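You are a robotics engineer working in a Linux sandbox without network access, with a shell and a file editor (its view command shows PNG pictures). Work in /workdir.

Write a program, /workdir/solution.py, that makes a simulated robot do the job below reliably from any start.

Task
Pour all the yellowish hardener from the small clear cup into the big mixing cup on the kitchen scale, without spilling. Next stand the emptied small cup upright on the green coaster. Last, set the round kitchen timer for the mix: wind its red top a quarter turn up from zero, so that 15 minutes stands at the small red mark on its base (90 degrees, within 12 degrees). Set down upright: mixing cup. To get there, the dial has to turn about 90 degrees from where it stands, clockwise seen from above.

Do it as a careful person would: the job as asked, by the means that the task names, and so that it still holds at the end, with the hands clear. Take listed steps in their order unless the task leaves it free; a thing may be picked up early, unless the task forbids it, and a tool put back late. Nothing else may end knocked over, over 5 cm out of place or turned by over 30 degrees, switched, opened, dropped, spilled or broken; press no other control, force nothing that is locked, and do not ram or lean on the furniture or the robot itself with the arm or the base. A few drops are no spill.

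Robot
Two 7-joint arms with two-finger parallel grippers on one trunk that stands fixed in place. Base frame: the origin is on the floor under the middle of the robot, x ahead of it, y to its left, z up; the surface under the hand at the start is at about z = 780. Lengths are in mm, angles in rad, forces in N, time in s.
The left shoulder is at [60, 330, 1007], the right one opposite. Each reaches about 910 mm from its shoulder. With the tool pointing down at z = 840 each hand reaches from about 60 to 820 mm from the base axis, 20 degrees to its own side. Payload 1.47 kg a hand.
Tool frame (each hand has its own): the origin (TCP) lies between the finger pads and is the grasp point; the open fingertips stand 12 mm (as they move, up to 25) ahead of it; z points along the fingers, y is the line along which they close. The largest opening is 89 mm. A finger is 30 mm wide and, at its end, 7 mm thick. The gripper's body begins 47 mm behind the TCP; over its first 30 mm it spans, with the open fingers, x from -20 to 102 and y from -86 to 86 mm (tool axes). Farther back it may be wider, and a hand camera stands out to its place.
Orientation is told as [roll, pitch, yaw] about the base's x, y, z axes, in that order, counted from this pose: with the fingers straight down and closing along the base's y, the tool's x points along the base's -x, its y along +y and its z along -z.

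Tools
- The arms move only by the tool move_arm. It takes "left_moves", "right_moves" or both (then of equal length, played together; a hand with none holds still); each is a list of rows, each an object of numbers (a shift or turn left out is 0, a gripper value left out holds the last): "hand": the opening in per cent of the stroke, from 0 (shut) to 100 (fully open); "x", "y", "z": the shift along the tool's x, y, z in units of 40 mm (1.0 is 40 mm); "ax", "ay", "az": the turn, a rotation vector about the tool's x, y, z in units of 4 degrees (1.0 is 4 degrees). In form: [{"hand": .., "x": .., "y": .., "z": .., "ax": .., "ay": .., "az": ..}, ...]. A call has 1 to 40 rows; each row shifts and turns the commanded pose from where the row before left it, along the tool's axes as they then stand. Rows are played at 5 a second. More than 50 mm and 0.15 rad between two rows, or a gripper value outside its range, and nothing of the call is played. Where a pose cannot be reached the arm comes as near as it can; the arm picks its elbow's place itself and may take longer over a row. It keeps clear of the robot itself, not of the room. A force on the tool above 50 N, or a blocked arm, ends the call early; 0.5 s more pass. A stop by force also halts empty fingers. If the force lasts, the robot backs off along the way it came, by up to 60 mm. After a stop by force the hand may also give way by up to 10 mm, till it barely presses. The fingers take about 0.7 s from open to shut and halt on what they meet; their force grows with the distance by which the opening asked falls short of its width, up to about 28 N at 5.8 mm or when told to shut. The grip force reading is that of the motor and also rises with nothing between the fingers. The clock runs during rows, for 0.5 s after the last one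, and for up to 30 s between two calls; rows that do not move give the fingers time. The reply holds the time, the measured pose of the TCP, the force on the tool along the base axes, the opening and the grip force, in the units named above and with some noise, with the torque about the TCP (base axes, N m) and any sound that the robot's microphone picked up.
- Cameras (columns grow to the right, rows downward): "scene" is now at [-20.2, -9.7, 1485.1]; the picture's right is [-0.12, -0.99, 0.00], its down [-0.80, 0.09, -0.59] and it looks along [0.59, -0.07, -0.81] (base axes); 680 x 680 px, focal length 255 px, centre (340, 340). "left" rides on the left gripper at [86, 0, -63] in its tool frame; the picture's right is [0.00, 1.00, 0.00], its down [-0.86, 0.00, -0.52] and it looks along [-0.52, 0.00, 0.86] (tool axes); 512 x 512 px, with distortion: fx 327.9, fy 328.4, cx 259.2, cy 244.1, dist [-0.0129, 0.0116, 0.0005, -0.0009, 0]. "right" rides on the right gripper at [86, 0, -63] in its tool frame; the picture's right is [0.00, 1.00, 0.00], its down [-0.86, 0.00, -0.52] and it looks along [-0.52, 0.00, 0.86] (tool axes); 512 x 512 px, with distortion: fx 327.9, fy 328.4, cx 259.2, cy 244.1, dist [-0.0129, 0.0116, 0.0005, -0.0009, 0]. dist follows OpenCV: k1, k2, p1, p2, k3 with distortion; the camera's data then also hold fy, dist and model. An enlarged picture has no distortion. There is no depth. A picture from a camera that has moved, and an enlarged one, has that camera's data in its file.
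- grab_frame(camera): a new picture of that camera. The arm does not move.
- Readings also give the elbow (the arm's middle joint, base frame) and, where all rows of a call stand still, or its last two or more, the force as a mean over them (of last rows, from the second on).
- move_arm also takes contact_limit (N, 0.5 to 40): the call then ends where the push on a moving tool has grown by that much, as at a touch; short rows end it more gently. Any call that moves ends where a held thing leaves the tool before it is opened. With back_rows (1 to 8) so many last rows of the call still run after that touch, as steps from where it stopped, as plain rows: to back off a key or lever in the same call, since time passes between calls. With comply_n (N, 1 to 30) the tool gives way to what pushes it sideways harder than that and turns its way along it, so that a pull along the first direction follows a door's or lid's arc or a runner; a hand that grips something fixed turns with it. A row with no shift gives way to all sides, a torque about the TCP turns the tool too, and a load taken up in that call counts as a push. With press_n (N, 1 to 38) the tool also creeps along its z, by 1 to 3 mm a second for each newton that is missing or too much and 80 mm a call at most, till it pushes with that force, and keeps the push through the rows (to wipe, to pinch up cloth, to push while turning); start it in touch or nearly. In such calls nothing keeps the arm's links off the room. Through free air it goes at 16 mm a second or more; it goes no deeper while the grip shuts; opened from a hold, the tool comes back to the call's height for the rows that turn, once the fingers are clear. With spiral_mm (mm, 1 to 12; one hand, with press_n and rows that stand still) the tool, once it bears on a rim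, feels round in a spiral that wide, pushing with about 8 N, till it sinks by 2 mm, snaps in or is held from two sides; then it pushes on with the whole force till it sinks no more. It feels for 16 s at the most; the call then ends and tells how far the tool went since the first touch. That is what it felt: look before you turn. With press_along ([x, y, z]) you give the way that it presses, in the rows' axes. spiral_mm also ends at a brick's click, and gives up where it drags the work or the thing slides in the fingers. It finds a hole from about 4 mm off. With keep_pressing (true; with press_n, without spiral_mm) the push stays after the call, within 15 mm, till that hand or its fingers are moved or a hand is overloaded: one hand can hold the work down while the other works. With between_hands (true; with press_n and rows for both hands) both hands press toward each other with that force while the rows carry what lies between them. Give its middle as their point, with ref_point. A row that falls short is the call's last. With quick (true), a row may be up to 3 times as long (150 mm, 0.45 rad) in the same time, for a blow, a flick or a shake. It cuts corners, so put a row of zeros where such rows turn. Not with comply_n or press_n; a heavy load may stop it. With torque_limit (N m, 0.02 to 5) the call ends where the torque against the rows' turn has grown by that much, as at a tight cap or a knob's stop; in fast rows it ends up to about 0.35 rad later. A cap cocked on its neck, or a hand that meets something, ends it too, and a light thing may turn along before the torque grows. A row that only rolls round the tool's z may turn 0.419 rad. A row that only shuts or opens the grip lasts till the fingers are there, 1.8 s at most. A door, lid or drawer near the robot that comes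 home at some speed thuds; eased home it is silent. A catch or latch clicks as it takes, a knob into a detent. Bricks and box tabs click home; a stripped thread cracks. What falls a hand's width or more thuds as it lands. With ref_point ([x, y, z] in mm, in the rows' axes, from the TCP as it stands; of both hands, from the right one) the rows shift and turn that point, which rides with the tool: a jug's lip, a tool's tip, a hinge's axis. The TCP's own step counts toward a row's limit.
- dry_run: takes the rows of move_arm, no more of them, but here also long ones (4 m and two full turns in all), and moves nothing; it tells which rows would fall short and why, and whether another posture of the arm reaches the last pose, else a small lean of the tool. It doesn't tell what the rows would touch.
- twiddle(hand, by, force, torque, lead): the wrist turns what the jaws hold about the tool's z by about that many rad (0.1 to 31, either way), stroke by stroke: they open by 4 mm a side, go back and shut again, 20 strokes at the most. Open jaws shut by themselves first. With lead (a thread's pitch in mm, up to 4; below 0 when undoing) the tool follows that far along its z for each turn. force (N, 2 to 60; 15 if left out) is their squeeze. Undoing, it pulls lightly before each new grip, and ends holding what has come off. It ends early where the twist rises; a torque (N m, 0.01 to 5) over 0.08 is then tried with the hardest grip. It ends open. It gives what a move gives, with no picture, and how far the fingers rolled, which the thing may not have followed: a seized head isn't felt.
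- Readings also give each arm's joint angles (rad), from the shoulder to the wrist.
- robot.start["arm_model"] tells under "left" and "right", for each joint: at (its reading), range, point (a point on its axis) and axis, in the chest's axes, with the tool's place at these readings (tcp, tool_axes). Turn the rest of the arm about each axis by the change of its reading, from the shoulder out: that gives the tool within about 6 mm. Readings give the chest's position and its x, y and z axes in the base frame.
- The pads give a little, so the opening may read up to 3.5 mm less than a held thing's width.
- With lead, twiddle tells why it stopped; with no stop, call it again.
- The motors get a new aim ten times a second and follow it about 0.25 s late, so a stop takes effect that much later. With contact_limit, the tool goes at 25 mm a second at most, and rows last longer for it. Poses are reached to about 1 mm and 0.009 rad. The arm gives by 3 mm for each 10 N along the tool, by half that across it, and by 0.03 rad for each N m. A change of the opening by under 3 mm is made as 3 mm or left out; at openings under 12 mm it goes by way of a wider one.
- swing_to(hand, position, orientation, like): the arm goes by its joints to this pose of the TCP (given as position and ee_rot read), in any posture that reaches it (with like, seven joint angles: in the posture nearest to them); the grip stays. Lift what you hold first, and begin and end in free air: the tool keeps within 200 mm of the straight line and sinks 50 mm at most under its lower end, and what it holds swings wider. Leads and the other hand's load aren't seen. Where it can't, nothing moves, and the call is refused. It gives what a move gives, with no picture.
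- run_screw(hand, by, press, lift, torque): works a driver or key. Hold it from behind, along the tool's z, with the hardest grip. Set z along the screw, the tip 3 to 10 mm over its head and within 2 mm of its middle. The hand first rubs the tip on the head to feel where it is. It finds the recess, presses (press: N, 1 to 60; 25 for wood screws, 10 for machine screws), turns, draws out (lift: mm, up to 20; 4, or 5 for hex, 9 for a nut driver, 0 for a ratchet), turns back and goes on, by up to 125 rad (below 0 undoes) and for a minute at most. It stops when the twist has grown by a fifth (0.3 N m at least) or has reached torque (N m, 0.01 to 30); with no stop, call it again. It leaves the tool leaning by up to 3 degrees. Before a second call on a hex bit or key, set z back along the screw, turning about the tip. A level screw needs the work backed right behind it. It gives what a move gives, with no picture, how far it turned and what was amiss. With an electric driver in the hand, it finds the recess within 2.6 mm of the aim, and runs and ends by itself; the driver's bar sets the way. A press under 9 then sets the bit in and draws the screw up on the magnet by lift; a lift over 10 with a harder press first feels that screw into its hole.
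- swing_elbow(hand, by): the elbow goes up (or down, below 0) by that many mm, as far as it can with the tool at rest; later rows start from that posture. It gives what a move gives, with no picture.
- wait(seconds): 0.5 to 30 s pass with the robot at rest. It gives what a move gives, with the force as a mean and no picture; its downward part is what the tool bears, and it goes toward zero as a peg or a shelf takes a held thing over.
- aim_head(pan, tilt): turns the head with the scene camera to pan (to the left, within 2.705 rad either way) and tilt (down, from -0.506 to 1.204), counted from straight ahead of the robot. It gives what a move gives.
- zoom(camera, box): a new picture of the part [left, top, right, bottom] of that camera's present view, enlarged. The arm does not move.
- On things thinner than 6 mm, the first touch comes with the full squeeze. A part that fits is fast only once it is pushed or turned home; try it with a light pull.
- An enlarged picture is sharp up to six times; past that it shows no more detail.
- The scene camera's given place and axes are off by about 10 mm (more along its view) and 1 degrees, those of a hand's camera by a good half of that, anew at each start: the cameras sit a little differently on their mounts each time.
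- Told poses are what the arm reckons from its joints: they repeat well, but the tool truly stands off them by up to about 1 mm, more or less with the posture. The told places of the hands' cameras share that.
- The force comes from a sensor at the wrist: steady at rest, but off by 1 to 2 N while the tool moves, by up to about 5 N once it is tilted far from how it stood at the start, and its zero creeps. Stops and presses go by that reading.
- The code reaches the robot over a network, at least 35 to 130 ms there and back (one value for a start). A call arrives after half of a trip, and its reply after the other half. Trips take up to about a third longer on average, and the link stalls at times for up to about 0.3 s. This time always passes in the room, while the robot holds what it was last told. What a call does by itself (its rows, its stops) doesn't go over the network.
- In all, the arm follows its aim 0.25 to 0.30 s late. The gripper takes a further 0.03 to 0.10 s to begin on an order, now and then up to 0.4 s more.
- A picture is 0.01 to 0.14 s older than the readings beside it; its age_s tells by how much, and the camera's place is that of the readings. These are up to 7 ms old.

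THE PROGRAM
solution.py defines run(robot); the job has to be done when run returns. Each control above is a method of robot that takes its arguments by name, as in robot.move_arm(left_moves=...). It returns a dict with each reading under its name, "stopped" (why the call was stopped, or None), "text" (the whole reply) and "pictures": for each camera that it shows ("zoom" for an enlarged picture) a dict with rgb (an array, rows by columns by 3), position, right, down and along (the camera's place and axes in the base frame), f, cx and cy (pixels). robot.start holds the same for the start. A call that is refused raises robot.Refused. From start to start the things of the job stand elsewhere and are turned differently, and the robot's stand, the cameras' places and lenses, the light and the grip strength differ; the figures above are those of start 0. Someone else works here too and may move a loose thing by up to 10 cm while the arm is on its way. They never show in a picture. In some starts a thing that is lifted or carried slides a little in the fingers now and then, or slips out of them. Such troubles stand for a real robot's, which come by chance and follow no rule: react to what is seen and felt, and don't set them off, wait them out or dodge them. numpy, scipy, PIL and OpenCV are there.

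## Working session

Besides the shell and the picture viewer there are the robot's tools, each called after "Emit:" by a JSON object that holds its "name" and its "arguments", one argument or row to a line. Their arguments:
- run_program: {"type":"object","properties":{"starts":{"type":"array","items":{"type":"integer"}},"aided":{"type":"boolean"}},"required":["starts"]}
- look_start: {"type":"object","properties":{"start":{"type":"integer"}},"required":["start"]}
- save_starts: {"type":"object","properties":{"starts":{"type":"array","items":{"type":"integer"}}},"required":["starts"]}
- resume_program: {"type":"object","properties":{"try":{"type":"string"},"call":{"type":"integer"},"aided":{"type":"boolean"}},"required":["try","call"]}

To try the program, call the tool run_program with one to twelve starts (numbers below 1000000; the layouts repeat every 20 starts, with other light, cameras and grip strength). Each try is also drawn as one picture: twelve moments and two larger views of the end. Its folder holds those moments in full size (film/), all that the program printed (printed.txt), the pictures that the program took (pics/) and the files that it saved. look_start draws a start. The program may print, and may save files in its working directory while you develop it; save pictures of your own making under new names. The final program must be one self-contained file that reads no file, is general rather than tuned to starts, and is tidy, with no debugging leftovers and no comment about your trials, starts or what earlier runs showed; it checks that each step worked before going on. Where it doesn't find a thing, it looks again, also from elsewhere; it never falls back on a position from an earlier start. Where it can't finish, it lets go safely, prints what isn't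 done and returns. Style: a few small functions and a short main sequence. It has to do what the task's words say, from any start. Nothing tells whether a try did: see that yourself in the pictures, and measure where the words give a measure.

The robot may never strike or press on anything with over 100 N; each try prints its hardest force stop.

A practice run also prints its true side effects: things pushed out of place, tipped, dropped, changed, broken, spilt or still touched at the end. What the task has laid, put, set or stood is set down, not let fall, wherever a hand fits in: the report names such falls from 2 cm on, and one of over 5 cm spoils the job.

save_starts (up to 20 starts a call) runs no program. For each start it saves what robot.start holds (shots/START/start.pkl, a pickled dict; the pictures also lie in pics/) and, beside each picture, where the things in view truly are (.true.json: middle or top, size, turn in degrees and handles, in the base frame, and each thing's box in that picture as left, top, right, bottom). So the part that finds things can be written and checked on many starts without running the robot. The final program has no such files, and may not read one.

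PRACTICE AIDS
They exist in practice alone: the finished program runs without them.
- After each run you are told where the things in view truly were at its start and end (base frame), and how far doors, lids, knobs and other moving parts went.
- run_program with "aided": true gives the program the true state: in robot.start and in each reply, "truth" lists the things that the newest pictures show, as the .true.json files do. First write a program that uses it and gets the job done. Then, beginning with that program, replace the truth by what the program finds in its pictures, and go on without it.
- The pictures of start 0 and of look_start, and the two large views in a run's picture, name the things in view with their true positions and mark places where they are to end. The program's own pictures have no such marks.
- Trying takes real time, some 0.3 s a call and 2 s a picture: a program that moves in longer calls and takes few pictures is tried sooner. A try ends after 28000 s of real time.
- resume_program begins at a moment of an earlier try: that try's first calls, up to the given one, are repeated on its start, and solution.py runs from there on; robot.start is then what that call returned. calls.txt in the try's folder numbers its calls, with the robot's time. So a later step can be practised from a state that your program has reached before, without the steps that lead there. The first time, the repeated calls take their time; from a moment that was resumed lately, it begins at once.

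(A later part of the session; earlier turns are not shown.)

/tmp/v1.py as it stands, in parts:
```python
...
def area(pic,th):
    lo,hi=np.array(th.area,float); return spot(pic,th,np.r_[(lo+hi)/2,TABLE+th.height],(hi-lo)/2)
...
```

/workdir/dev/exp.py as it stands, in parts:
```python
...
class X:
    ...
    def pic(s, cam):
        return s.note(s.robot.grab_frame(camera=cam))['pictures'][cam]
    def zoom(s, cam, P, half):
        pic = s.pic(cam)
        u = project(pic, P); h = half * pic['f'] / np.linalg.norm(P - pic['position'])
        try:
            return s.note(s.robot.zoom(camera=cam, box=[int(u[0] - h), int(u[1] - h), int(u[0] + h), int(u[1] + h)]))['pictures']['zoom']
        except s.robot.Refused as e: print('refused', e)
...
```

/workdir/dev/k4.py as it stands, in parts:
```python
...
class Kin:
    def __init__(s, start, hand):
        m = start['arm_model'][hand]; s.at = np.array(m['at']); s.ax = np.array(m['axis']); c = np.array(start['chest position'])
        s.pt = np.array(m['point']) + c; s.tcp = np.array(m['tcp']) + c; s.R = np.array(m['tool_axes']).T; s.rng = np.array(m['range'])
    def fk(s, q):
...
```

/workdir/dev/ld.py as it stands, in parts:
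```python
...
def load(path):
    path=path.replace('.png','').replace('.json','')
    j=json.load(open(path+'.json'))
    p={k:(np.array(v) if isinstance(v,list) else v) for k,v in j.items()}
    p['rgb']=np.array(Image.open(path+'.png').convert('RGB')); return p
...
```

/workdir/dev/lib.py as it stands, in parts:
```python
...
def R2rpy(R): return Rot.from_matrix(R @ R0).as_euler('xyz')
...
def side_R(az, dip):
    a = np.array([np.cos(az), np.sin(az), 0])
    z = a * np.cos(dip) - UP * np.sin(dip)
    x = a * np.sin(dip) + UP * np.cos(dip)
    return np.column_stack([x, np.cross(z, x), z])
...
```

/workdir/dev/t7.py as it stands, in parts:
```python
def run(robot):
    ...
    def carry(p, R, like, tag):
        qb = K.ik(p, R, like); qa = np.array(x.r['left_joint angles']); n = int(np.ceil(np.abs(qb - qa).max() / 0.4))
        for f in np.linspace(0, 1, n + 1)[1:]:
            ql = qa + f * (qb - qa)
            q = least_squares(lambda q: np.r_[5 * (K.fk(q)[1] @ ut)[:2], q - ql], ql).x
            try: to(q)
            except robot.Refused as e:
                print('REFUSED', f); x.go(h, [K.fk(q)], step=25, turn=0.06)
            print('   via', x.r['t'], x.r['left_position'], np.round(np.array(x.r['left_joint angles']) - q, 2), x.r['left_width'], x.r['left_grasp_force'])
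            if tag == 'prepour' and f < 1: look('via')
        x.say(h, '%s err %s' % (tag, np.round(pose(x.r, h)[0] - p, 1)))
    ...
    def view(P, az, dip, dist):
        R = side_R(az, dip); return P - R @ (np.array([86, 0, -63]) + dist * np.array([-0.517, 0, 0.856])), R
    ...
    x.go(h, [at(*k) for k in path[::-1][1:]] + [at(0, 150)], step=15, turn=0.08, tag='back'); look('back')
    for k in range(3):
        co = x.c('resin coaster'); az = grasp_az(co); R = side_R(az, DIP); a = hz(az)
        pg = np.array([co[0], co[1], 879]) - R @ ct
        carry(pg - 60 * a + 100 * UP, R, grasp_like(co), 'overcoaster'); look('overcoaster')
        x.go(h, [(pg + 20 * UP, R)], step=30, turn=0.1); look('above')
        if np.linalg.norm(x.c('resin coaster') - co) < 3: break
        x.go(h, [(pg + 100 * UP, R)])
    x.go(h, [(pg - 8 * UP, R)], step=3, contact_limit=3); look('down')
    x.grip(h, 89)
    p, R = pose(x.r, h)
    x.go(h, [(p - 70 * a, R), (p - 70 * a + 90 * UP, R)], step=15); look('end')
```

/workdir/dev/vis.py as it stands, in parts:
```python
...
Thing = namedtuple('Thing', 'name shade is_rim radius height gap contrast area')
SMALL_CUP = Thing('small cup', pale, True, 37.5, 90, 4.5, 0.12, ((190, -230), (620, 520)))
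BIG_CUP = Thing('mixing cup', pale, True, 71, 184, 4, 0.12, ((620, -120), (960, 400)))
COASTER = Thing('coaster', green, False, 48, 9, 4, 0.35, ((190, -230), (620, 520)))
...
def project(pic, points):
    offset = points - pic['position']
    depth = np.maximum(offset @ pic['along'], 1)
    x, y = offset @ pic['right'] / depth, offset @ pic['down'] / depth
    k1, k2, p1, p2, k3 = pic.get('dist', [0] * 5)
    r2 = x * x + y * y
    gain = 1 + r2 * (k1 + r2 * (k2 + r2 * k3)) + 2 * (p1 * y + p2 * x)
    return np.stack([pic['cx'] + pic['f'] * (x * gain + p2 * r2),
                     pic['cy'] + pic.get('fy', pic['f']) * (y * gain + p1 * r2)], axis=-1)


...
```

View /tmp/m4.png

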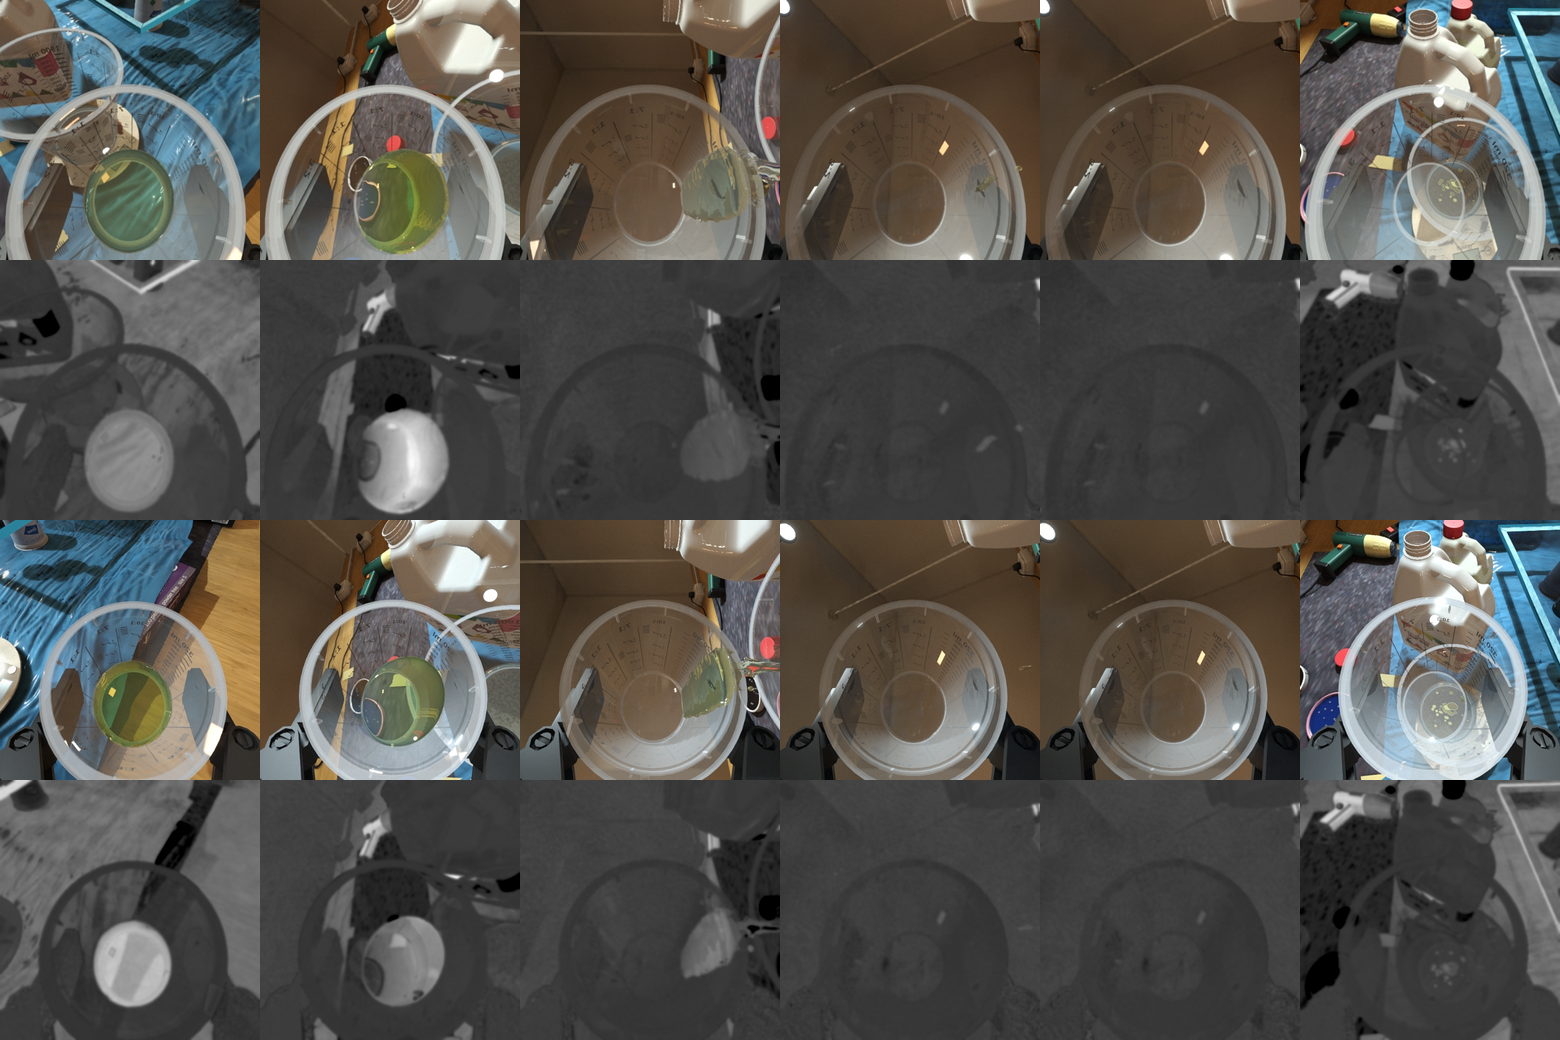

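```bash
cd /workdir; cat > dev/sol.py <<'E'
"""Pour the hardener into the mixing cup, stand the small cup on the coaster, wind the timer.

Every thing of the job shows as a level circle of known size: a pale rim or a coloured disc.
The head camera gives a first guess, a hand camera the exact place. Lengths in mm, angles in rad.
"""
from collections import namedtuple

import cv2
import numpy as np
from scipy.optimize import least_squares
from scipy.spatial.transform import Rotation

TABLE = 780.0
TRIES = 5
UP = np.array([0.0, 0.0, 1.0])
LEVEL = np.eye(3)
DOWN = np.diag([-1.0, 1.0, -1.0])       # tool axes at roll, pitch and yaw 0
CAMERA = np.array([86.0, 0.0, -63.0])   # hand camera's place and view, in tool axes
SIGHT = np.array([-0.517, 0.0, 0.856])
STROKE = 88.9
CUP_GRIP = 66.0                         # opening asked while holding the thin cup
CUP_DIP = np.radians(30)                # the fingers point this far below level on the cup
POUR_POSTURE = np.array([-0.2, 0.62, 0.6, 1.45, -1.45, 0.38, 1.25])
POUR_PATH = [(0, 125), (20, 115), (40, 95), (50, 80), (60, 70), (70, 62), (90, 58), (105, 58), (120, 62)]
WIND = np.radians(91.5)                 # a quarter turn, and what the timer runs down meanwhile


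class Trouble(Exception):
    """A step cannot be finished."""


class Again(Trouble):
    """The cup has to be taken anew."""


class OutOfReach(Trouble):
    """The arm cannot get to a pose."""


# ---------------------------------------------------------------- geometry

def turn(vector):
    return Rotation.from_rotvec(vector).as_matrix()


def facing(azimuth):
    """Level axes whose x points along the azimuth."""
    return turn(azimuth * UP)


def azimuth_of(vector):
    return np.arctan2(vector[1], vector[0])


def dipped(dip):
    """Tool axes with the fingers along x, lowered by dip, and the camera on top."""
    return turn([0, dip - np.pi / 2, 0]) @ np.diag([1.0, -1.0, -1.0])


def circle(count):
    angles = np.linspace(0, 2 * np.pi, count, endpoint=False)
    return np.column_stack([np.cos(angles), np.sin(angles), np.zeros(count)])


def apart(a, b):
    """Level distance between two points."""
    return np.hypot(*(a - b)[:2])


# ---------------------------------------------------------------- seeing

def pale(rgb):
    return np.log(rgb.min(axis=2))


def green(rgb):
    return np.log(rgb[..., 1] / rgb[..., 0])


def red(rgb):
    return -green(rgb)


def yellowish(rgb):
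    return np.log(rgb[..., 1] ** 2 / (rgb[..., 0] * rgb[..., 2]))


Thing = namedtuple('Thing', 'name shade contrast is_rim radius height area')
SMALL_CUP = Thing('small cup', pale, 0.12, True, 42.0, 89.5, [(190, -200), (600, 480)])
BIG_CUP = Thing('mixing cup', pale, 0.12, True, 74.0, 184.0, [(640, -100), (940, 380)])
COASTER = Thing('coaster', green, 0.35, False, 48.0, 9.0, [(190, -230), (600, 480)])
TIMER = Thing('timer', red, 0.6, False, 30.5, 50.0, [(190, -560), (620, 140)])
GAP = 4.0                               # an outline is compared with what lies this far to each side


def project(pic, points):
    offset = points - pic['position']
    depth = np.maximum(offset @ pic['along'], 1)
    x, y = offset @ pic['right'] / depth, offset @ pic['down'] / depth
    k1, k2, p1, p2, k3 = pic.get('dist', [0] * 5)
    r2 = x * x + y * y
    gain = 1 + r2 * (k1 + r2 * (k2 + r2 * k3)) + 2 * (p1 * y + p2 * x)
    return np.stack([pic['cx'] + pic['f'] * (x * gain + p2 * r2),
                     pic['cy'] + pic.get('fy', pic['f']) * (y * gain + p1 * r2)], axis=-1)


def sample(pic, shade, points):
    """The picture's shade at a grid of points in the room; nan outside the view."""
    rgb = cv2.GaussianBlur(pic['rgb'].astype(np.float32), (0, 0), 1.0) + 20
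    pixels = project(pic, points).astype(np.float32)
    return cv2.remap(shade(rgb), pixels, None, cv2.INTER_LINEAR, borderValue=np.nan)


def enlarged(robot, camera, points):
    """An enlarged picture of the part of the view that holds the points."""
    pic = robot.grab_frame(camera=camera)['pictures'][camera]
    pixels, size = project(pic, points), len(pic['rgb'])
    side = min(np.ptp(pixels, axis=0).max(), size)
    corner = np.clip((pixels.min(axis=0) + pixels.max(axis=0) - side) / 2, 0, size - side)
    return robot.zoom(camera=camera, box=[int(v) for v in (*corner, *(corner + side))])['pictures']['zoom']


def outline(thing, inner, on, outer):
    """How clearly three shades across a line show the thing's outline; 1 is clear."""
    strength = on - np.maximum(inner, outer) if thing.is_rim else inner - outer
    return np.nan_to_num(strength) / thing.contrast


def spot(pic, thing, middle, reach, axes=LEVEL):
    """The best place for the thing's circle in a plane, and the share of the circle that shows there."""
    nx, ny = np.broadcast_to(reach, 2).astype(int)
    pad = int(thing.radius + GAP + 1)
    grid = np.mgrid[-nx - pad:nx + pad + 1, -ny - pad:ny + pad + 1].transpose(1, 2, 0)
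    plane, rays, score = sample(pic, thing.shade, middle + grid @ axes[:, :2].T), circle(48), 0
    for ray in rays:
        corners = np.rint(pad + np.outer(thing.radius + GAP * np.array([-1, 0, 1]), ray[:2])).astype(int)
        shades = [plane[i:i + 2 * nx + 1, j:j + 2 * ny + 1] for i, j in corners]
        score += np.clip(outline(thing, *shades), -0.3, 1) / len(rays)
    i, j = np.unravel_index(score.argmax(), score.shape)
    return middle + axes @ [i - nx, j - ny, 0], score.max()


def fit(pic, thing, centre, axes=LEVEL, lean=1e-4):
    """Fits the thing's circle to its outline; gives its centre and axes, which may lean by about `lean`."""
    eye, radii = pic['position'], thing.radius + np.linspace(-4, 4, 33)
    change, slack = np.zeros(5), np.array([20, 20, 20, lean, lean])

    def changed(by):
        return centre + axes @ by[:3], axes @ turn([*by[3:], 0])

    def misses(by, sights):
        middle, frame = changed(by)
        hits = eye + sights * ((middle - eye) @ frame[:, 2] / (sights @ frame[:, 2]))[:, None]
        return np.r_[np.linalg.norm(hits - middle, axis=1) - thing.radius, 0.3 * by / slack]

    for _ in range(4):
        middle, frame = changed(change)
        rays = circle(72) @ frame.T
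        strength = outline(thing, *[sample(pic, thing.shade, middle + (radii + side)[:, None, None] * rays)
                                    for side in (-GAP, 0, GAP)])
        clear = strength.max(axis=0) > 0.5
        weight = np.maximum(strength - strength.max(axis=0) / 2, 0)[:, clear]
        sights = middle + (radii @ weight / weight.sum(axis=0))[:, None] * rays[clear] - eye
        change = least_squares(misses, change, args=(sights,), loss='cauchy', f_scale=0.5, x_scale=slack).x
    return changed(change)


def see(pic, thing, guess, reach, depth=20, axes=LEVEL):
    """The centre of the thing's circle within reach and depth of the guess, or None."""
    steps = int(np.ceil(depth * thing.radius / (2 * np.linalg.norm(guess - pic['position']))))
    places = [spot(pic, thing, guess + shift * axes[:, 2], reach, axes)
              for shift in np.linspace(-depth, depth, 2 * steps + 1)]
    centre, score = max(places, key=lambda place: place[1])
    return fit(pic, thing, centre, axes)[0] if score > 0.45 else None


# ---------------------------------------------------------------- moving

class Hold(namedtuple('Hold', 'offset grip')):
    """The tool's place and axes, told from the middle of the cup's rim in the cup's axes."""

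    def tool(self, rim, axes):
        return rim + axes @ self.offset, axes @ self.grip

    def cup(self, position, tool_axes):
        axes = tool_axes @ self.grip.T
        return position - axes @ self.offset, axes


SIDE_HOLD = Hold(np.array([-9.5, 0.0, -32.0]), dipped(CUP_DIP))


class Arm:
    """One arm with its gripper and camera."""

    def __init__(self, robot, side):
        self.robot, self.side, self.state = robot, side, robot.start
        self.model = {key: np.array(value) for key, value in robot.start['arm_model'][side].items()}
        self.chest = np.array(robot.start['chest position'])
        self.shoulder = self.chest + self.model['point'][0]
        self.mount = np.zeros(6)        # shift and turn of the camera from its told place
        self.hold = None

    def read(self, name):
        return np.array(self.state[f'{self.side}_{name}'])

    def pose(self):
        return self.read('position'), Rotation.from_euler('xyz', self.read('ee_rot')).as_matrix() @ DOWN

    def polar(self, point):
        return apart(point, self.shoulder), azimuth_of(point - self.shoulder)

    def forward(self, joints):
        axes, origin = LEVEL, self.chest
        for step, point in zip(turn(self.model['axis'] * (joints - self.model['at'])[:, None]), self.model['point']):
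            axes, origin = axes @ step, origin + axes @ (point - step @ point)
        return origin + axes @ self.model['tcp'], axes @ self.model['tool_axes'].T

    def solve(self, position, axes, like):
        """The joint angles for a pose that lie nearest to `like`."""
        def misses(joints):
            reached, reached_axes = self.forward(joints)
            twist = Rotation.from_matrix(reached_axes @ axes.T).as_rotvec()
            return np.r_[(reached - position) / 300, twist, 0.01 * (joints - like)]

        low, high = (self.model['range'] + [0.03, -0.03]).T
        best = least_squares(misses, np.clip(like, low, high), bounds=(low, high))
        if np.linalg.norm(best.fun[:6]) > 0.01:
            raise OutOfReach(f'the {self.side} hand cannot reach {position.round()}')
        return best.x

    def note(self, reply, may_touch=False):
        """Takes in a reply; raises if the cup is gone or the move was stopped unasked."""
        self.state = reply
        if self.hold and self.read('width') < CUP_GRIP + 1:
            self.hold = None
            raise Again('the cup slipped out of the fingers')
        if reply['stopped'] and not may_touch:
            raise Trouble(reply['stopped'])
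        return bool(reply['stopped'])

    def play(self, rows, **options):
        """Plays rows; tells whether they ended at a touch."""
        for first in range(0, len(rows), 40):
            reply = self.robot.move_arm(**{f'{self.side}_moves': rows[first:first + 40]}, **options)
            if self.note(reply, 'contact_limit' in options):
                return True
        return False

    def line(self, poses, step=25, twist=0.08, **options):
        """Moves through poses on straight lines, by at most step and twist a row."""
        (position, axes), rows = self.pose(), []
        for goal, goal_axes in poses:
            shift, spin = goal - position, Rotation.from_matrix(axes.T @ goal_axes).as_rotvec()
            count = int(max(np.linalg.norm(shift) / step, np.linalg.norm(spin) / twist)) + 1
            for done in range(count):
                move = shift @ axes @ turn(spin * done / count) / 40
                values = np.r_[move, np.degrees(spin) / 4] / count
                rows.append(dict(zip(('x', 'y', 'z', 'ax', 'ay', 'az'), values.tolist())))
            position, axes = goal, goal_axes
        return self.play(rows, **options)

    def shift(self, *offsets, **options):
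        position, axes = self.pose()
        return self.line([(position + offset, axes) for offset in offsets], **options)

    def swing(self, position, axes, like):
        """Goes by the joints to a pose, in the posture nearest to `like`."""
        angles = Rotation.from_matrix(axes @ DOWN).as_euler('xyz')
        joints = self.solve(position, axes, like)
        try:
            self.note(self.robot.swing_to(hand=self.side, position=position.tolist(),
                                          orientation=angles.tolist(), like=joints.tolist()))
        except self.robot.Refused as why:
            raise OutOfReach(str(why)) from why

    def grip(self, opening):
        self.play([{'hand': 100 * opening / STROKE}, {}])

    def picture(self, around=None):
        """A picture, enlarged around a point if one is given, with the camera's true place in it."""
        if around is None:
            pic = self.robot.grab_frame(camera=self.side)['pictures'][self.side]
        else:
            pic = enlarged(self.robot, self.side, around + 60 * circle(8))
        told = np.column_stack([pic['right'], pic['down'], pic['along']])
        right, down, along = (told @ turn(self.mount[3:])).T
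        return dict(pic, position=pic['position'] + told @ self.mount[:3], right=right, down=down, along=along)


# ---------------------------------------------------------------- finding

def guesses(robot, thing):
    """Places where the thing may be: as the head sees it from three sides, then a grid over its area."""
    low, high = np.array(thing.area, float)
    z = TABLE + thing.height
    corners = np.array([[x, y, z] for x in (low[0] - 50, high[0] + 50) for y in (low[1] - 50, high[1] + 50)])
    for pan in (0, 0.4, -0.4):
        robot.aim_head(pan=pan, tilt=0.9)
        centre, score = spot(enlarged(robot, 'scene', corners), thing, corners.mean(axis=0), (high - low) / 2)
        if score > 0.2:
            yield centre
    for x in np.arange(low[0] + 100, high[0], 200):
        for y in np.arange(low[1] + 100, high[1], 200):
            yield np.array([x, y, z])


def find(arm, thing, hover):
    """Takes the hand's camera to one guess after another until it sees the thing."""
    for guess in guesses(arm.robot, thing):
        try:
            hover(arm, guess)
        except OutOfReach:
            continue
        centre = see(arm.picture(), thing, guess, 130)
        if centre is not None:
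            return centre
    raise Trouble(f'the {thing.name} was not found')


def survey(arm, thing, guess, poses):
    """Looks at the thing from several poses, which tells both its place and how the camera sits.

    Gives the centre and the views, or None where the views disagree, as when the thing was moved."""
    views, before, arm.mount = [], arm.mount, np.zeros(6)
    for pose in poses:
        try:
            arm.swing(*pose)
        except OutOfReach:
            continue
        pic = arm.picture(around=guess)
        centre = see(pic, thing, guess, 30)
        if centre is None:
            break
        views.append((pic, centre))
    else:
        def misses(x):
            errors = [x[:6] / [5, 5, 8, 0.01, 0.01, 0.01], [(x[8] - guess[2]) / 10]]
            for pic, centre in views:
                told = np.column_stack([pic['right'], pic['down'], pic['along']])
                seen = x[:3] + turn(x[3:6]) @ ((centre - pic['position']) @ told)
                errors.append((pic['position'] + told @ seen - x[6:]) / 0.6)
            return np.concatenate(errors)

        best = least_squares(misses, np.r_[np.zeros(6), guess], x_scale='jac')
        if len(views) >= 3 and np.abs(best.fun[7:]).max() < 4:
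            arm.mount = best.x[:6]
            return best.x[6:], views
    arm.mount = before
    return None


# ---------------------------------------------------------------- the small cup

def side_approach(arm, point):
    """The level axes and the posture in which the left hand comes at a point on the table from the side."""
    distance, radial = arm.polar(point)
    postures = np.array([[-1.4, 0.5, 0.1, 2.66, -2.64, -1.04, 0.0], [-1.3, 0.58, 0.3, 2.5, -2.35, -1.0, 0.2],
                         [-1.1, 0.65, 0.45, 2.35, -1.8, -0.85, 0.25], [-0.7, 0.75, 0.4, 2.08, -1.1, -0.65, 0.2]])
    like = np.array([np.interp(distance, [130, 250, 420, 620], joint) for joint in postures.T])
    like[0] -= radial
    return facing(radial - np.radians(np.interp(distance, [200, 620], [75, 28]))), like


def cup_view(arm, point, distance, dip=1.03, around=0.0):
    """Pose and posture with the point in the middle of the left camera's view, by default from straight above."""
    level, like = side_approach(arm, point)
    axes = facing(around) @ level @ dipped(dip)
    return point - axes @ (CAMERA + distance * SIGHT), axes, like


def hover_empty(arm, point):
    arm.swing(*cup_view(arm, np.r_[point[:2], TABLE + SMALL_CUP.height], 270))


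def withdraw(arm):
    """Opens the hand and takes it back and up, clear of the cup."""
    arm.hold = None
    arm.grip(STROKE)
    back = -70 * SIDE_HOLD.cup(*arm.pose())[1][:, 0]
    arm.shift(back, back + 80 * UP, step=15)


def reach_for_cup(arm, rim):
    """Brings the open fingers round the cup, looking on the way; tells whether it stayed in its place."""
    level, like = side_approach(arm, rim)
    arm.swing(*cup_view(arm, rim, 190, CUP_DIP))
    for offset, step in (([-70, 0, 20], 25), ([-45, 0, 0], 12), ([0, 0, 0], 12)):
        seen = see(arm.picture(), SMALL_CUP, rim, 20, depth=5)
        if seen is None or apart(seen, rim) > 5:
            return False
        arm.line([SIDE_HOLD.tool(seen + level @ offset, level)], step=step)
    seen = see(arm.picture(), SMALL_CUP, rim, 20, depth=5)
    return seen is not None and apart(seen, rim) < 5


def check_hold(arm):
    """Measures how the cup sits in the fingers now, and gives the picture."""
    position, axes = arm.pose()
    rim, cup_axes = arm.hold.cup(position, axes)
    pic = arm.picture()
    seen = see(pic, SMALL_CUP, rim, 15, depth=15, axes=cup_axes)
    if seen is not None:
        rim, cup_axes = fit(pic, SMALL_CUP, seen, cup_axes, lean=0.1)
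        arm.hold = Hold((position - rim) @ cup_axes, cup_axes.T @ axes)
    return pic


def take_cup(arm):
    """Finds the small cup, grips it from the side and lifts it."""
    for _ in range(TRIES):
        rim = find(arm, SMALL_CUP, hover_empty)
        if not arm.mount.any():
            rim[2] = TABLE + SMALL_CUP.height
            views = [cup_view(arm, rim, 270), cup_view(arm, rim, 170, around=-1.4),
                     cup_view(arm, rim, 170), cup_view(arm, rim, 190, CUP_DIP)]
            found = survey(arm, SMALL_CUP, rim, views)
            if not found:
                continue
            rim = found[0]
        if reach_for_cup(arm, rim):
            arm.grip(CUP_GRIP + 10)
            arm.grip(CUP_GRIP)
            if arm.read('width') > CUP_GRIP + 2:
                arm.hold = SIDE_HOLD
                arm.shift(20 * UP, step=8)
                check_hold(arm)
                arm.shift(80 * UP, step=20)
                return
        withdraw(arm)
    raise Trouble('the small cup could not be gripped')


def carry(arm, rim, level, like):
    """Carries the cup upright on a straight line, in steps that lead the arm into the posture `like`."""
    start, start_axes = arm.hold.cup(*arm.pose())
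    joints, goal = arm.read('joint angles'), arm.solve(*arm.hold.tool(rim, level), like)
    heading = azimuth_of(start_axes[:, 0])
    swing = azimuth_of(level[:, 0] @ facing(heading))
    for share in np.linspace(0, 1, int(np.abs(goal - joints).max() / 0.33) + 2)[1:]:
        pose = arm.hold.tool(start + share * (rim - start), facing(heading + share * swing))
        try:
            arm.swing(*pose, joints + share * (goal - joints))
        except OutOfReach:
            arm.line([pose], step=20, twist=0.06)
    check_hold(arm)


# ---------------------------------------------------------------- pouring

def hover_before_big(arm, big):
    """Carries the cup to where the camera sees the mixing cup past it, higher than that cup's rim."""
    radial = arm.polar(big)[1]
    rim = big + facing(radial) @ [-270, 0, 0]
    rim[2] = TABLE + BIG_CUP.height + 115
    like = np.array([-0.75 - radial, 0.45, 0.55, 2.1, -1.55, -0.6, 0.75])
    carry(arm, rim, facing(radial - 0.25), like)


def pour_pose(big, level, degrees, height):
    """The small cup's rim and axes, tipped to the right with its lip over the mixing cup."""
    axes = level @ turn([np.radians(degrees), 0, 0])
    return big + level @ [0, 8, height] + axes @ [0, SMALL_CUP.radius, 0], axes


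def liquid_share(arm):
    """The share of the tipped cup's inside that shows yellowish."""
    pic = check_hold(arm)
    rim, axes = arm.hold.cup(*arm.pose())
    tint = sample(pic, yellowish, rim + np.linspace(4, 38, 35)[:, None, None] * circle(120) @ axes.T)
    return np.mean(tint > np.nanmedian(tint) + 0.15)


def tip_out(arm, big, level):
    """Tips the cup slowly, lets it drain and rights it again; tells whether it is empty."""
    def follow(path, twist):
        arm.line([arm.hold.tool(*pour_pose(big, level, *point)) for point in path], step=12, twist=twist)

    for path, twist in ((POUR_PATH[:3], 0.06), (POUR_PATH[3:7], 0.025), (POUR_PATH[7:], 0.04)):
        follow(path, twist)
        check_hold(arm)
    for _ in range(TRIES):
        arm.note(arm.robot.wait(seconds=8))
        empty = liquid_share(arm) < 0.02
        if empty:
            break
    follow(POUR_PATH[-2::-1] + [(0, 150)], 0.08)
    return empty


def pour(arm):
    for _ in range(TRIES):
        big = find(arm, BIG_CUP, hover_before_big)
        big[2] = TABLE + BIG_CUP.height
        radial = arm.polar(big)[1]
        level = facing(radial + 0.26)
        carry(arm, *pour_pose(big, level, 0, 150), POUR_POSTURE)
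        seen = see(arm.picture(), BIG_CUP, big, 40, depth=5)
        done = seen is not None and apart(seen, big) < 20 and tip_out(arm, np.r_[seen[:2], big[2]], level)
        hover_before_big(arm, big)
        if done:
            return
    raise Trouble('the hardener could not be poured out')


# ---------------------------------------------------------------- setting down

def hover_loaded(arm, point):
    """Carries the cup to where the camera sees the point through it."""
    level, like = side_approach(arm, point)
    carry(arm, np.r_[point[:2], TABLE + SMALL_CUP.height + 110] - 60 * level[:, 0], level, like)


def set_down(arm):
    """Lowers the cup until it stands, lets go and withdraws."""
    clearance = arm.hold.cup(*arm.pose())[0][2] - SMALL_CUP.height - TABLE
    arm.shift(-(clearance + 4) * UP, step=3, contact_limit=3)
    withdraw(arm)


def stand_on_coaster(arm):
    """Stands the cup on the coaster and gives the place where it stands."""
    for _ in range(TRIES):
        coaster = find(arm, COASTER, hover_loaded)
        rim = np.r_[coaster[:2], TABLE + COASTER.height + SMALL_CUP.height]
        level = side_approach(arm, rim)[0]
        arm.line([arm.hold.tool(rim + height * UP, level) for height in (80, 15)])
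        seen = see(check_hold(arm), COASTER, coaster, 25, depth=5)
        if seen is not None and apart(seen, coaster) < 8:
            break
        arm.shift(85 * UP)
    else:
        raise Trouble('the coaster did not stay in its place')
    arm.line([arm.hold.tool(np.r_[seen[:2], rim[2] + 8], level)], step=8)
    set_down(arm)
    hover_empty(arm, rim)
    pic = arm.picture()
    standing, under = see(pic, SMALL_CUP, rim, 40, depth=5), see(pic, COASTER, coaster, 40, depth=5)
    if standing is None or under is None or apart(standing, under) > 12:
        raise Again('the cup does not stand on the coaster')
    return standing


def with_cup(arm, step):
    """Does a step with the cup in the hand, taking the cup anew where that is needed."""
    for _ in range(TRIES):
        try:
            if not arm.hold:
                take_cup(arm)
            return step(arm)
        except Again as why:
            print(why)
            if arm.read('width') < STROKE - 3:
                withdraw(arm)
    raise Trouble('the cup was lost too often')


# ---------------------------------------------------------------- the timer

def hover_timer(arm, point):
    """Points the right hand down over a point; near the shoulder the wrist has to fold the other way."""
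    distance, radial = arm.polar(point)
    if distance < 290:
        yaw, like = radial + 0.53, [radial + 0.9, -0.6, -0.55, 2.4, 2.8, -1.3, 0]
    else:
        yaw, like = radial + np.pi, [radial, -0.2, 0, 2.2, 0, 1.2, 0]
    like[6] = -2.4
    arm.swing(np.r_[point[:2], TABLE + 240], facing(yaw - like[6]) @ DOWN, np.array(like))


def over_timer(arm, timer, roll):
    """Pose and posture just over the timer, with the last joint at `roll`."""
    like = arm.read('joint angles')
    yaw = azimuth_of(-arm.pose()[1][:, 0]) + like[6] - roll
    return np.r_[timer[:2], TABLE + 95], facing(yaw) @ DOWN, np.r_[like[:6], roll]


def turn_dial(arm, timer, angle, cup):
    """Turns the timer's top clockwise, pressing on it so that the base stays; the fingers keep away from the cup."""
    across = azimuth_of(-arm.pose()[1][:, 0]) + arm.read('joint angles')[6] - azimuth_of(cup - timer)
    arm.swing(*over_timer(arm, timer, (across + np.pi / 2) % np.pi - np.pi / 2 - angle / 2))
    seen = see(arm.picture(), TIMER, timer, 30, depth=5)
    if seen is None or apart(seen, timer) > 4:
        return
    if not arm.line([(np.r_[timer[:2], TABLE + 60], arm.pose()[1])], step=5, contact_limit=6):
        arm.grip(66)
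        arm.grip(0)
        if arm.read('width') > 55:
            count = int(abs(angle) / 0.1) + 1
            arm.play([{}] * 5, press_n=10)
            arm.play([{}] * 3 + [{'az': float(np.degrees(angle)) / 4 / count}] * count + [{}] * 3, press_n=10)
        arm.grip(STROKE)
    arm.shift(50 * UP, step=15)


def wind_timer(arm, cup):
    turned = False
    for _ in range(2 * TRIES):
        timer = find(arm, TIMER, hover_timer)
        timer[2] = TABLE + TIMER.height
        found = survey(arm, TIMER, timer, [over_timer(arm, timer, roll) for roll in np.linspace(-2.4, 2.4, 5)])
        if not found:
            continue
        if turned:
            arm.shift(120 * UP)
            return
        turn_dial(arm, found[0], WIND, cup)
        turned = True
    raise Trouble('the timer could not be set')


# ---------------------------------------------------------------- the job

def run(robot):
    left, right = Arm(robot, 'left'), Arm(robot, 'right')
    for arm in (right, left):
        arm.line([(arm.shoulder + [290, 0, 200], DOWN)], step=40)
    with_cup(left, pour)
    cup = with_cup(left, stand_on_coaster)
    hover_empty(left, left.shoulder + [320, 120, 0])
    wind_timer(right, cup)
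E
cat > dev/wrap.py <<'E'


# ======== dev logging ========
import time, traceback, pickle
_run, _see, _spot, _survey, _check, _share = run, see, spot, survey, check_hold, liquid_share
LOG = []; TR = {}; ST = {'n': 0, 't': 0, 'best': 0, 'r': None}
NAMES = {'small cup': 'small mixing cup', 'mixing cup': 'mixing cup', 'coaster': 'resin coaster', 'timer': 'dial'}
def log(*a, show=False):
    s = '%3d %5.1f ' % (ST['n'], ST['t']) + ' '.join(str(np.round(x, 1).tolist()) if isinstance(x, np.ndarray) else str(x) for x in a)
    LOG.append(s)
    if show: print(s[:200])
class Spy:
    def __init__(s, robot): s._r = robot; s.start = robot.start; s.Refused = robot.Refused; s._t(robot.start)
    def _t(s, r):
        for t in r.get('truth', []) or []:
            n = t['name']; old = TR.get(n); TR[n] = t
            if n == 'small mixing cup' and ST['r'] and ST['r']['left_width'] < 80:
                p = np.array(ST['r']['left_position']); R = Rotation.from_euler('xyz', ST['r']['left_ee_rot']).as_matrix() @ DOWN
                it = R.T @ (np.array(t['centre']) - p); o = ST.get('it'); ST['it'] = it
                if o is not None and np.linalg.norm(it - o) > 2.5: log('SLID', o, it, 'tilt', t.get('tilt'), t['centre'], show=True)
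            elif old and np.linalg.norm(np.array(t['centre']) - old['centre']) > 2.5 and not (n == 'small mixing cup' and ST.pop('it', None) is not None):
                log('MOVED', n, old['centre'], t['centre'], 'tilt', t.get('tilt'), show=True)
    def __getattr__(s, name):
        f = getattr(s._r, name)
        def g(**kw):
            ST['n'] += 1
            try: r = f(**kw)
            except s.Refused as e: log('REFUSED', name, str(e)[:150], show=True); raise
            if 't' in r: ST['t'] = r['t']
            if 'left_position' in r:
                ST['r'] = r
                if name in ('move_arm', 'swing_to'):
                    h = kw.get('hand') or ('left' if 'left_moves' in kw else 'right')
                    e = np.round(np.array(r[h + '_joint angles']) - kw['like'], 2).tolist() if 'like' in kw else ''
                    log(name, h, r[h + '_position'], 'w', r[h + '_width'], 'g', r[h + '_grasp_force'], 'F', r[h + '_ft_force'], 'q', np.round(r[h + '_joint angles'], 2).tolist(), 'DEV %s' % e if e and np.abs(e).max() > 0.15 else '')
                    extra = [l for l in r['text'].split('\n') if any(k in l for k in ('short', 'sound', 'heard', 'thud', 'click'))]
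                    if extra: log('TEXT', extra, show=True)
                if r['stopped']: log('STOP', r['stopped'][:130], show='changed by as much' not in r['stopped'])
            if r.get('pictures'): s._t(r)
            return r
        return g
def true_centre(thing):
    t = TR.get(NAMES[thing.name])
    return None if t is None else np.r_[t['centre'][:2], t['foot_top_z'][1] if 'foot_top_z' in t else TABLE + thing.height]
def spot(pic, thing, middle, reach, axes=LEVEL):
    c, s = _spot(pic, thing, middle, reach, axes); ST['best'] = max(ST['best'], s)
    if np.ndim(reach):
        t = true_centre(thing); log('HEAD', thing.name, c, '%.2f' % s, 'err', None if t is None else c - t)
    return c, s
def see(pic, thing, guess, reach, depth=20, axes=LEVEL):
    ST['best'] = 0; t0 = time.time(); c = _see(pic, thing, guess, reach, depth, axes); t = true_centre(thing)
    log('SEE', thing.name, reach, c, 'score %.2f' % ST['best'], 'err', None if t is None or c is None else c - t, '%.1fs' % (time.time() - t0), show=c is None)
    return c
def survey(arm, thing, guess, poses):
    f = _survey(arm, thing, guess, poses); t = true_centre(thing)
    log('SURVEY', thing.name, f and f[0], 'err', None if t is None or not f else f[0] - t, 'mount', arm.mount[:3], np.degrees(arm.mount[3:]), 'dial', TR.get('dial', {}).get('now'), show=not f)
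    if f and thing is TIMER: pickle.dump((f, TR.get('dial'), TR.get('kitchen timer')), open('timer_%d.pkl' % ST['n'], 'wb'))
    return f
def check_hold(arm):
    p = _check(arm); log('HOLD', arm.hold.offset, np.degrees(Rotation.from_matrix(arm.hold.grip @ SIDE_HOLD.grip.T).as_rotvec()), 'true', ST.get('it'), TR.get('small mixing cup', {}).get('tilt')); return p
def liquid_share(arm):
    v = _share(arm); log('LIQUID %.3f' % v); return v
def run(robot):
    try: _run(Spy(robot))
    except Exception: log(traceback.format_exc()[-600:]); print(traceback.format_exc()[-400:])
    log('END', show=True)
    open('log.txt', 'w').write('\n'.join(LOG) + '\n')
E
cat > /tmp/k1.py <<'E'
import sys,pickle; sys.path.insert(0,'/workdir/dev')
from sol import *
import sol, lib
np.set_printoptions(suppress=True,precision=2,linewidth=170)
print(np.abs(facing(0.3)@dipped(0.5)-lib.side_R(0.3,0.5)).max())
class R: start=pickle.load(open('/workdir/shots/0/start.pkl','rb'))
a=Arm(R,'left'); rng=a.model['range']
def mg(q): return np.minimum(q-rng[:,0],rng[:,1]-q)
for P in [(200,330),(223,263),(236,82),(200,450),(375,300),(497,18),(560,-60),(560,400),(300,-100),(400,-180)]:
    rim=np.r_[P,870.]; out=[]
    lv,like=side_approach(a,rim)
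    for v in [cup_view(a, rim, 270), cup_view(a, rim, 170, around=-1.4),cup_view(a, rim, 170), cup_view(a, rim, 190, CUP_DIP),(*SIDE_HOLD.tool(rim,lv),like),(*SIDE_HOLD.tool(rim+110*UP-60*lv[:,0],lv),like)]:
        try: q=a.solve(*v); out.append('%.2f/J%d'%(mg(q).min(),mg(q).argmin()+1))
        except OutOfReach: out.append('X')
    print(P,out)
for big in [(799,85),(849,185),(849,85),(740,135),(900,135),(799,280)]:
    big=np.r_[big,964.]; radial=a.polar(big)[1]; rim=big+facing(radial)@[-270,0,115]
    like = np.array([-0.75 - radial, 0.45, 0.55, 2.1, -1.55, -0.6, 0.75])
    q=a.solve(*SIDE_HOLD.tool(rim,facing(radial-0.25)),like); print(big,'station',q,q-like)
    try: q=a.solve(*SIDE_HOLD.tool(*pour_pose(big,facing(radial+0.26),0,150)),POUR_POSTURE); print('    pour',q, SIDE_HOLD.tool(*pour_pose(big,facing(radial+0.26),0,150))[0],SIDE_HOLD.tool(*pour_pose(big,facing(radial+0.26),120,62))[0])
    except OutOfReach: print('X')
E
python3 /tmp/k1.py
```

```text
2.220446049250313e-16
(200, 330) ['0.05/J6', '0.22/J5', '0.34/J5', '0.26/J6', '0.42/J5', '0.22/J6']
(223, 263) ['0.10/J6', '0.03/J5', '0.41/J5', '0.27/J6', '0.51/J5', '0.24/J6']
(236, 82) ['0.30/J6', '0.03/J5', '0.56/J5', '0.40/J6', '0.68/J4', '0.37/J6']
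(200, 450) ['0.11/J6', '0.03/J5', '0.42/J5', '0.28/J6', '0.53/J5', '0.24/J6']
(375, 300) ['0.33/J6', '0.03/J5', '0.57/J5', '0.41/J6', '0.69/J4', '0.39/J6']
(497, 18) ['0.43/J5', 'X', '0.59/J5', '0.77/J6', '0.92/J4', '0.78/J6']
(560, -60) ['1.28/J4', 'X', '0.67/J6', '0.97/J6', '1.04/J6', '0.98/J6']
(560, 400) ['0.40/J5', 'X', '0.55/J5', '0.71/J6', '0.87/J4', '0.71/J6']
(300, -100) ['0.40/J5', 'X', '0.54/J5', '0.69/J6', '0.86/J4', '0.69/J6']
(400, -180) ['1.21/J4', 'X', '0.73/J6', '0.92/J4', '1.00/J6', '0.95/J6']
[799.  85. 964.] station [-0.51 -0.17  0.4   2.44 -1.41 -0.62  1.06] [-0.08 -0.62 -0.15  0.34  0.14 -0.02  0.31]
    pour [-0.25  0.53  0.63  1.51 -1.39  0.37  1.23] [ 792.52  135.48 1082.  ] [ 790.4   100.26 1078.37]
[849. 185. 964.] station [-0.64 -0.09  0.44  2.37 -1.4  -0.58  1.05] [-0.08 -0.54 -0.11  0.27  0.15  0.02  0.3 ]
    pour [-0.32  0.61  0.6   1.4  -1.35  0.4   1.16] [ 835.62  234.1  1082.  ] [ 838.38  198.92 1078.37]
[849.  85. 964.] station [-0.52 -0.01  0.47  2.29 -1.4  -0.53  1.05] [-0.07 -0.46 -0.08  0.19  0.15  0.07  0.3 ]
    pour [-0.18  0.72  0.64  1.26 -1.35  0.46  1.09] [ 841.56  135.35 1082.  ] [ 840.11  100.09 1078.37]
[740. 135. 964.] station [-0.55 -0.39  0.28  2.64 -1.51 -0.75  1.11] [-0.08 -0.84 -0.27  0.54  0.04 -0.15  0.36]
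    pour [-0.35  0.26  0.57  1.82 -1.42  0.23  1.38] [ 731.46  185.17 1082.  ] [ 730.78  149.89 1078.37]
[900. 135. 964.] station [-0.58  0.11  0.51  2.15 -1.45 -0.44  1.09] [-0.06 -0.34 -0.04  0.05  0.1   0.16  0.34]
    pour [-0.16  0.88  0.65  1.01 -1.29  0.52  0.94] [ 888.91  184.67 1082.  ] [ 890.03  149.4  1078.37]
[799. 280. 964.] station [-0.76 -0.29  0.34  2.55 -1.45 -0.69  1.08] [-0.07 -0.74 -0.21  0.45  0.1  -0.09  0.33]
    pour [-0.46  0.37  0.5   1.69 -1.37  0.27  1.31] [ 780.11  327.26 1082.  ] [ 786.86  292.62 1078.37]
```

```bash
cd /workdir; cat > /tmp/k2.py <<'E'
import sys,pickle; sys.path.insert(0,'/workdir/dev')
from sol import *
import sol, lib
np.set_printoptions(suppress=True,precision=2,linewidth=170)
class R: start=pickle.load(open('/workdir/shots/0/start.pkl','rb'))
class Stub(Arm):
    def setq(s,q):
        p,A=s.forward(q); s.state={'left_position':p,'left_ee_rot':lib.R2rpy(A),'left_joint angles':q}
    def swing(s,p,A,like):
        q=s.solve(p,A,like); q0=s.read('joint angles')
        mid=s.forward((q+q0)/2); tilt=np.degrees(np.arccos((mid[1]@SIDE_HOLD.grip.T)[2,2]))
        s.rec.append((np.abs(q-q0).max(),mg(q).min(),tilt,np.linalg.norm(mid[0]-(p+s.pose()[0])/2))); s.setq(q)
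a=Stub(R,'left'); rng=a.model['range']; sol.check_hold=lambda arm:None
def mg(q): return np.minimum(q-rng[:,0],rng[:,1]-q)
def rep(): r=np.array(a.rec); a.rec=[]; return 'n%d step %.2f mg %.2f tilt %.1f off %.0f'%(len(r),r[:,0].max(),r[:,1].min(),r[:,2].max(),r[:,3].max())
for P in [(200,330),(223,263),(236,82),(200,450),(375,300),(497,18),(560,-60),(560,400),(255,-90),(400,-180)]:
    rim=np.r_[P,870.]; out=[]
    lv,like=side_approach(a,rim)
    for ar in (-1.2,1.0,1.3):
      for d in (170,):
        p,A,l=cup_view(a, rim, d, around=ar)
        try: q=a.solve(p,A,l); out.append('%.1f: %.2f/J%d dq %.1f'%(ar,mg(q).min(),mg(q).argmin()+1,np.abs(q-l).max()))
        except OutOfReach: out.append('X')
    print(P,out)
    for big in (np.array([799,185,964.]),np.array([849,85,964.])):
        a.hold=SIDE_HOLD; a.rec=[]; a.setq(a.solve(*SIDE_HOLD.tool(rim+100*UP,lv),like))
        hover_before_big(a,big); s1=rep()
        carry(a,*pour_pose(big,facing(a.polar(big)[1]+0.26),0,150),POUR_POSTURE); s2=rep()
        hover_before_big(a,big); rep(); hover_loaded(a,rim); print('    ',s1,'|',s2,'|',rep())
E
python3 /tmp/k2.py
```

```text
(200, 330) ['-1.2: 0.05/J5 dq 0.5', '1.0: 0.13/J4 dq 1.5', '1.3: 0.03/J6 dq 1.8']
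     n4 step 0.35 mg 0.33 tilt 1.0 off 5 | n3 step 0.36 mg 0.84 tilt 1.3 off 6 | n4 step 0.37 mg 0.22 tilt 1.0 off 6
     n4 step 0.42 mg 0.36 tilt 1.1 off 7 | n4 step 0.35 mg 1.04 tilt 0.5 off 5 | n5 step 0.34 mg 0.22 tilt 0.7 off 5
(223, 263) ['-1.2: 0.03/J5 dq 0.6', '1.0: 0.14/J4 dq 1.5', '1.3: 0.07/J4 dq 1.9']
     n4 step 0.33 mg 0.35 tilt 0.9 off 4 | n3 step 0.36 mg 0.84 tilt 1.3 off 6 | n4 step 0.35 mg 0.24 tilt 0.9 off 5
     n4 step 0.37 mg 0.37 tilt 0.9 off 5 | n4 step 0.35 mg 1.04 tilt 0.5 off 5 | n4 step 0.39 mg 0.24 tilt 0.9 off 5
(236, 82) ['-1.2: 0.05/J5 dq 0.8', '1.0: 0.34/J4 dq 1.5', '1.3: 0.34/J4 dq 1.9']
     n3 step 0.37 mg 0.47 tilt 1.2 off 7 | n3 step 0.36 mg 0.84 tilt 1.3 off 6 | n3 step 0.39 mg 0.37 tilt 1.2 off 7
     n3 step 0.42 mg 0.52 tilt 1.1 off 7 | n4 step 0.35 mg 1.04 tilt 0.5 off 5 | n3 step 0.44 mg 0.37 tilt 1.1 off 7
(200, 450) ['-1.2: 0.03/J5 dq 0.6', '1.0: 0.15/J4 dq 1.5', '1.3: 0.08/J4 dq 1.9']
     n5 step 0.34 mg 0.28 tilt 0.8 off 6 | n3 step 0.36 mg 0.84 tilt 1.3 off 6 | n5 step 0.36 mg 0.25 tilt 0.8 off 7
     n5 step 0.41 mg 0.27 tilt 0.8 off 8 | n4 step 0.35 mg 1.04 tilt 0.5 off 5 | n5 step 0.40 mg 0.25 tilt 1.0 off 9
(375, 300) ['-1.2: 0.06/J5 dq 0.9', '1.0: 0.36/J4 dq 1.5', '1.3: 0.38/J4 dq 2.0']
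     n3 step 0.29 mg 0.56 tilt 0.9 off 4 | n3 step 0.36 mg 0.84 tilt 1.3 off 6 | n3 step 0.32 mg 0.39 tilt 1.0 off 5
     n3 step 0.33 mg 0.60 tilt 0.8 off 5 | n4 step 0.35 mg 1.04 tilt 0.5 off 5 | n3 step 0.37 mg 0.39 tilt 0.9 off 6
(497, 18) ['X', '1.0: 0.71/J4 dq 1.1', '1.3: 0.84/J4 dq 1.3']
     n3 step 0.26 mg 0.64 tilt 0.3 off 2 | n3 step 0.36 mg 0.84 tilt 1.3 off 6 | n2 step 0.32 mg 0.69 tilt 0.7 off 4
     n2 step 0.28 mg 0.85 tilt 0.5 off 3 | n4 step 0.35 mg 1.04 tilt 0.5 off 5 | n2 step 0.24 mg 0.78 tilt 0.6 off 3
(560, -60) ['X', '1.0: 1.15/J4 dq 1.2', '1.3: 1.31/J4 dq 1.5']
     n3 step 0.35 mg 0.64 tilt 0.2 off 4 | n3 step 0.36 mg 0.84 tilt 1.3 off 6 | n3 step 0.26 mg 0.67 tilt 0.1 off 3
     n2 step 0.33 mg 0.87 tilt 0.2 off 6 | n4 step 0.35 mg 1.04 tilt 0.5 off 5 | n2 step 0.28 mg 0.88 tilt 0.2 off 4
(560, 400) ['X', '1.0: 0.58/J4 dq 1.2', '1.3: 0.69/J4 dq 1.2']
     n2 step 0.35 mg 0.64 tilt 0.8 off 4 | n3 step 0.36 mg 0.84 tilt 1.3 off 6 | n2 step 0.33 mg 0.66 tilt 0.9 off 5
     n2 step 0.29 mg 0.79 tilt 0.7 off 6 | n4 step 0.35 mg 1.04 tilt 0.5 off 5 | n2 step 0.32 mg 0.71 tilt 0.9 off 9
(255, -90) ['X', '1.0: 0.43/J4 dq 1.4', '1.3: 0.51/J4 dq 1.3']
     n3 step 0.33 mg 0.54 tilt 0.7 off 7 | n3 step 0.36 mg 0.84 tilt 1.3 off 6 | n3 step 0.29 mg 0.58 tilt 0.7 off 6
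     n2 step 0.40 mg 0.71 tilt 1.3 off 14 | n4 step 0.35 mg 1.04 tilt 0.5 off 5 | n2 step 0.40 mg 0.63 tilt 1.3 off 12
(400, -180) ['X', '1.0: 1.06/J4 dq 1.2', '1.3: 1.22/J4 dq 1.5']
     n3 step 0.41 mg 0.58 tilt 0.3 off 7 | n3 step 0.36 mg 0.84 tilt 1.3 off 6 | n3 step 0.31 mg 0.58 tilt 0.2 off 6
     n3 step 0.28 mg 0.78 tilt 0.2 off 5 | n4 step 0.35 mg 1.04 tilt 0.5 off 5 | n3 step 0.25 mg 0.78 tilt 0.2 off 4
```

```bash
cd /workdir; python3 - <<'E'
s=open('dev/sol.py').read()
s=s.replace("""            views = [cup_view(arm, rim, 270), cup_view(arm, rim, 170, around=-1.4),
                     cup_view(arm, rim, 170), cup_view(arm, rim, 190, CUP_DIP)]""","""            views = [cup_view(arm, rim, 270), cup_view(arm, rim, 180, around=0.8),
                     cup_view(arm, rim, 180, around=-0.6), cup_view(arm, rim, 190, CUP_DIP)]""")
open('dev/sol.py','w').write(s)
E
cat dev/sol.py dev/wrap.py > solution.py; python3 -c "import solution"
```

```text
(no output)
```

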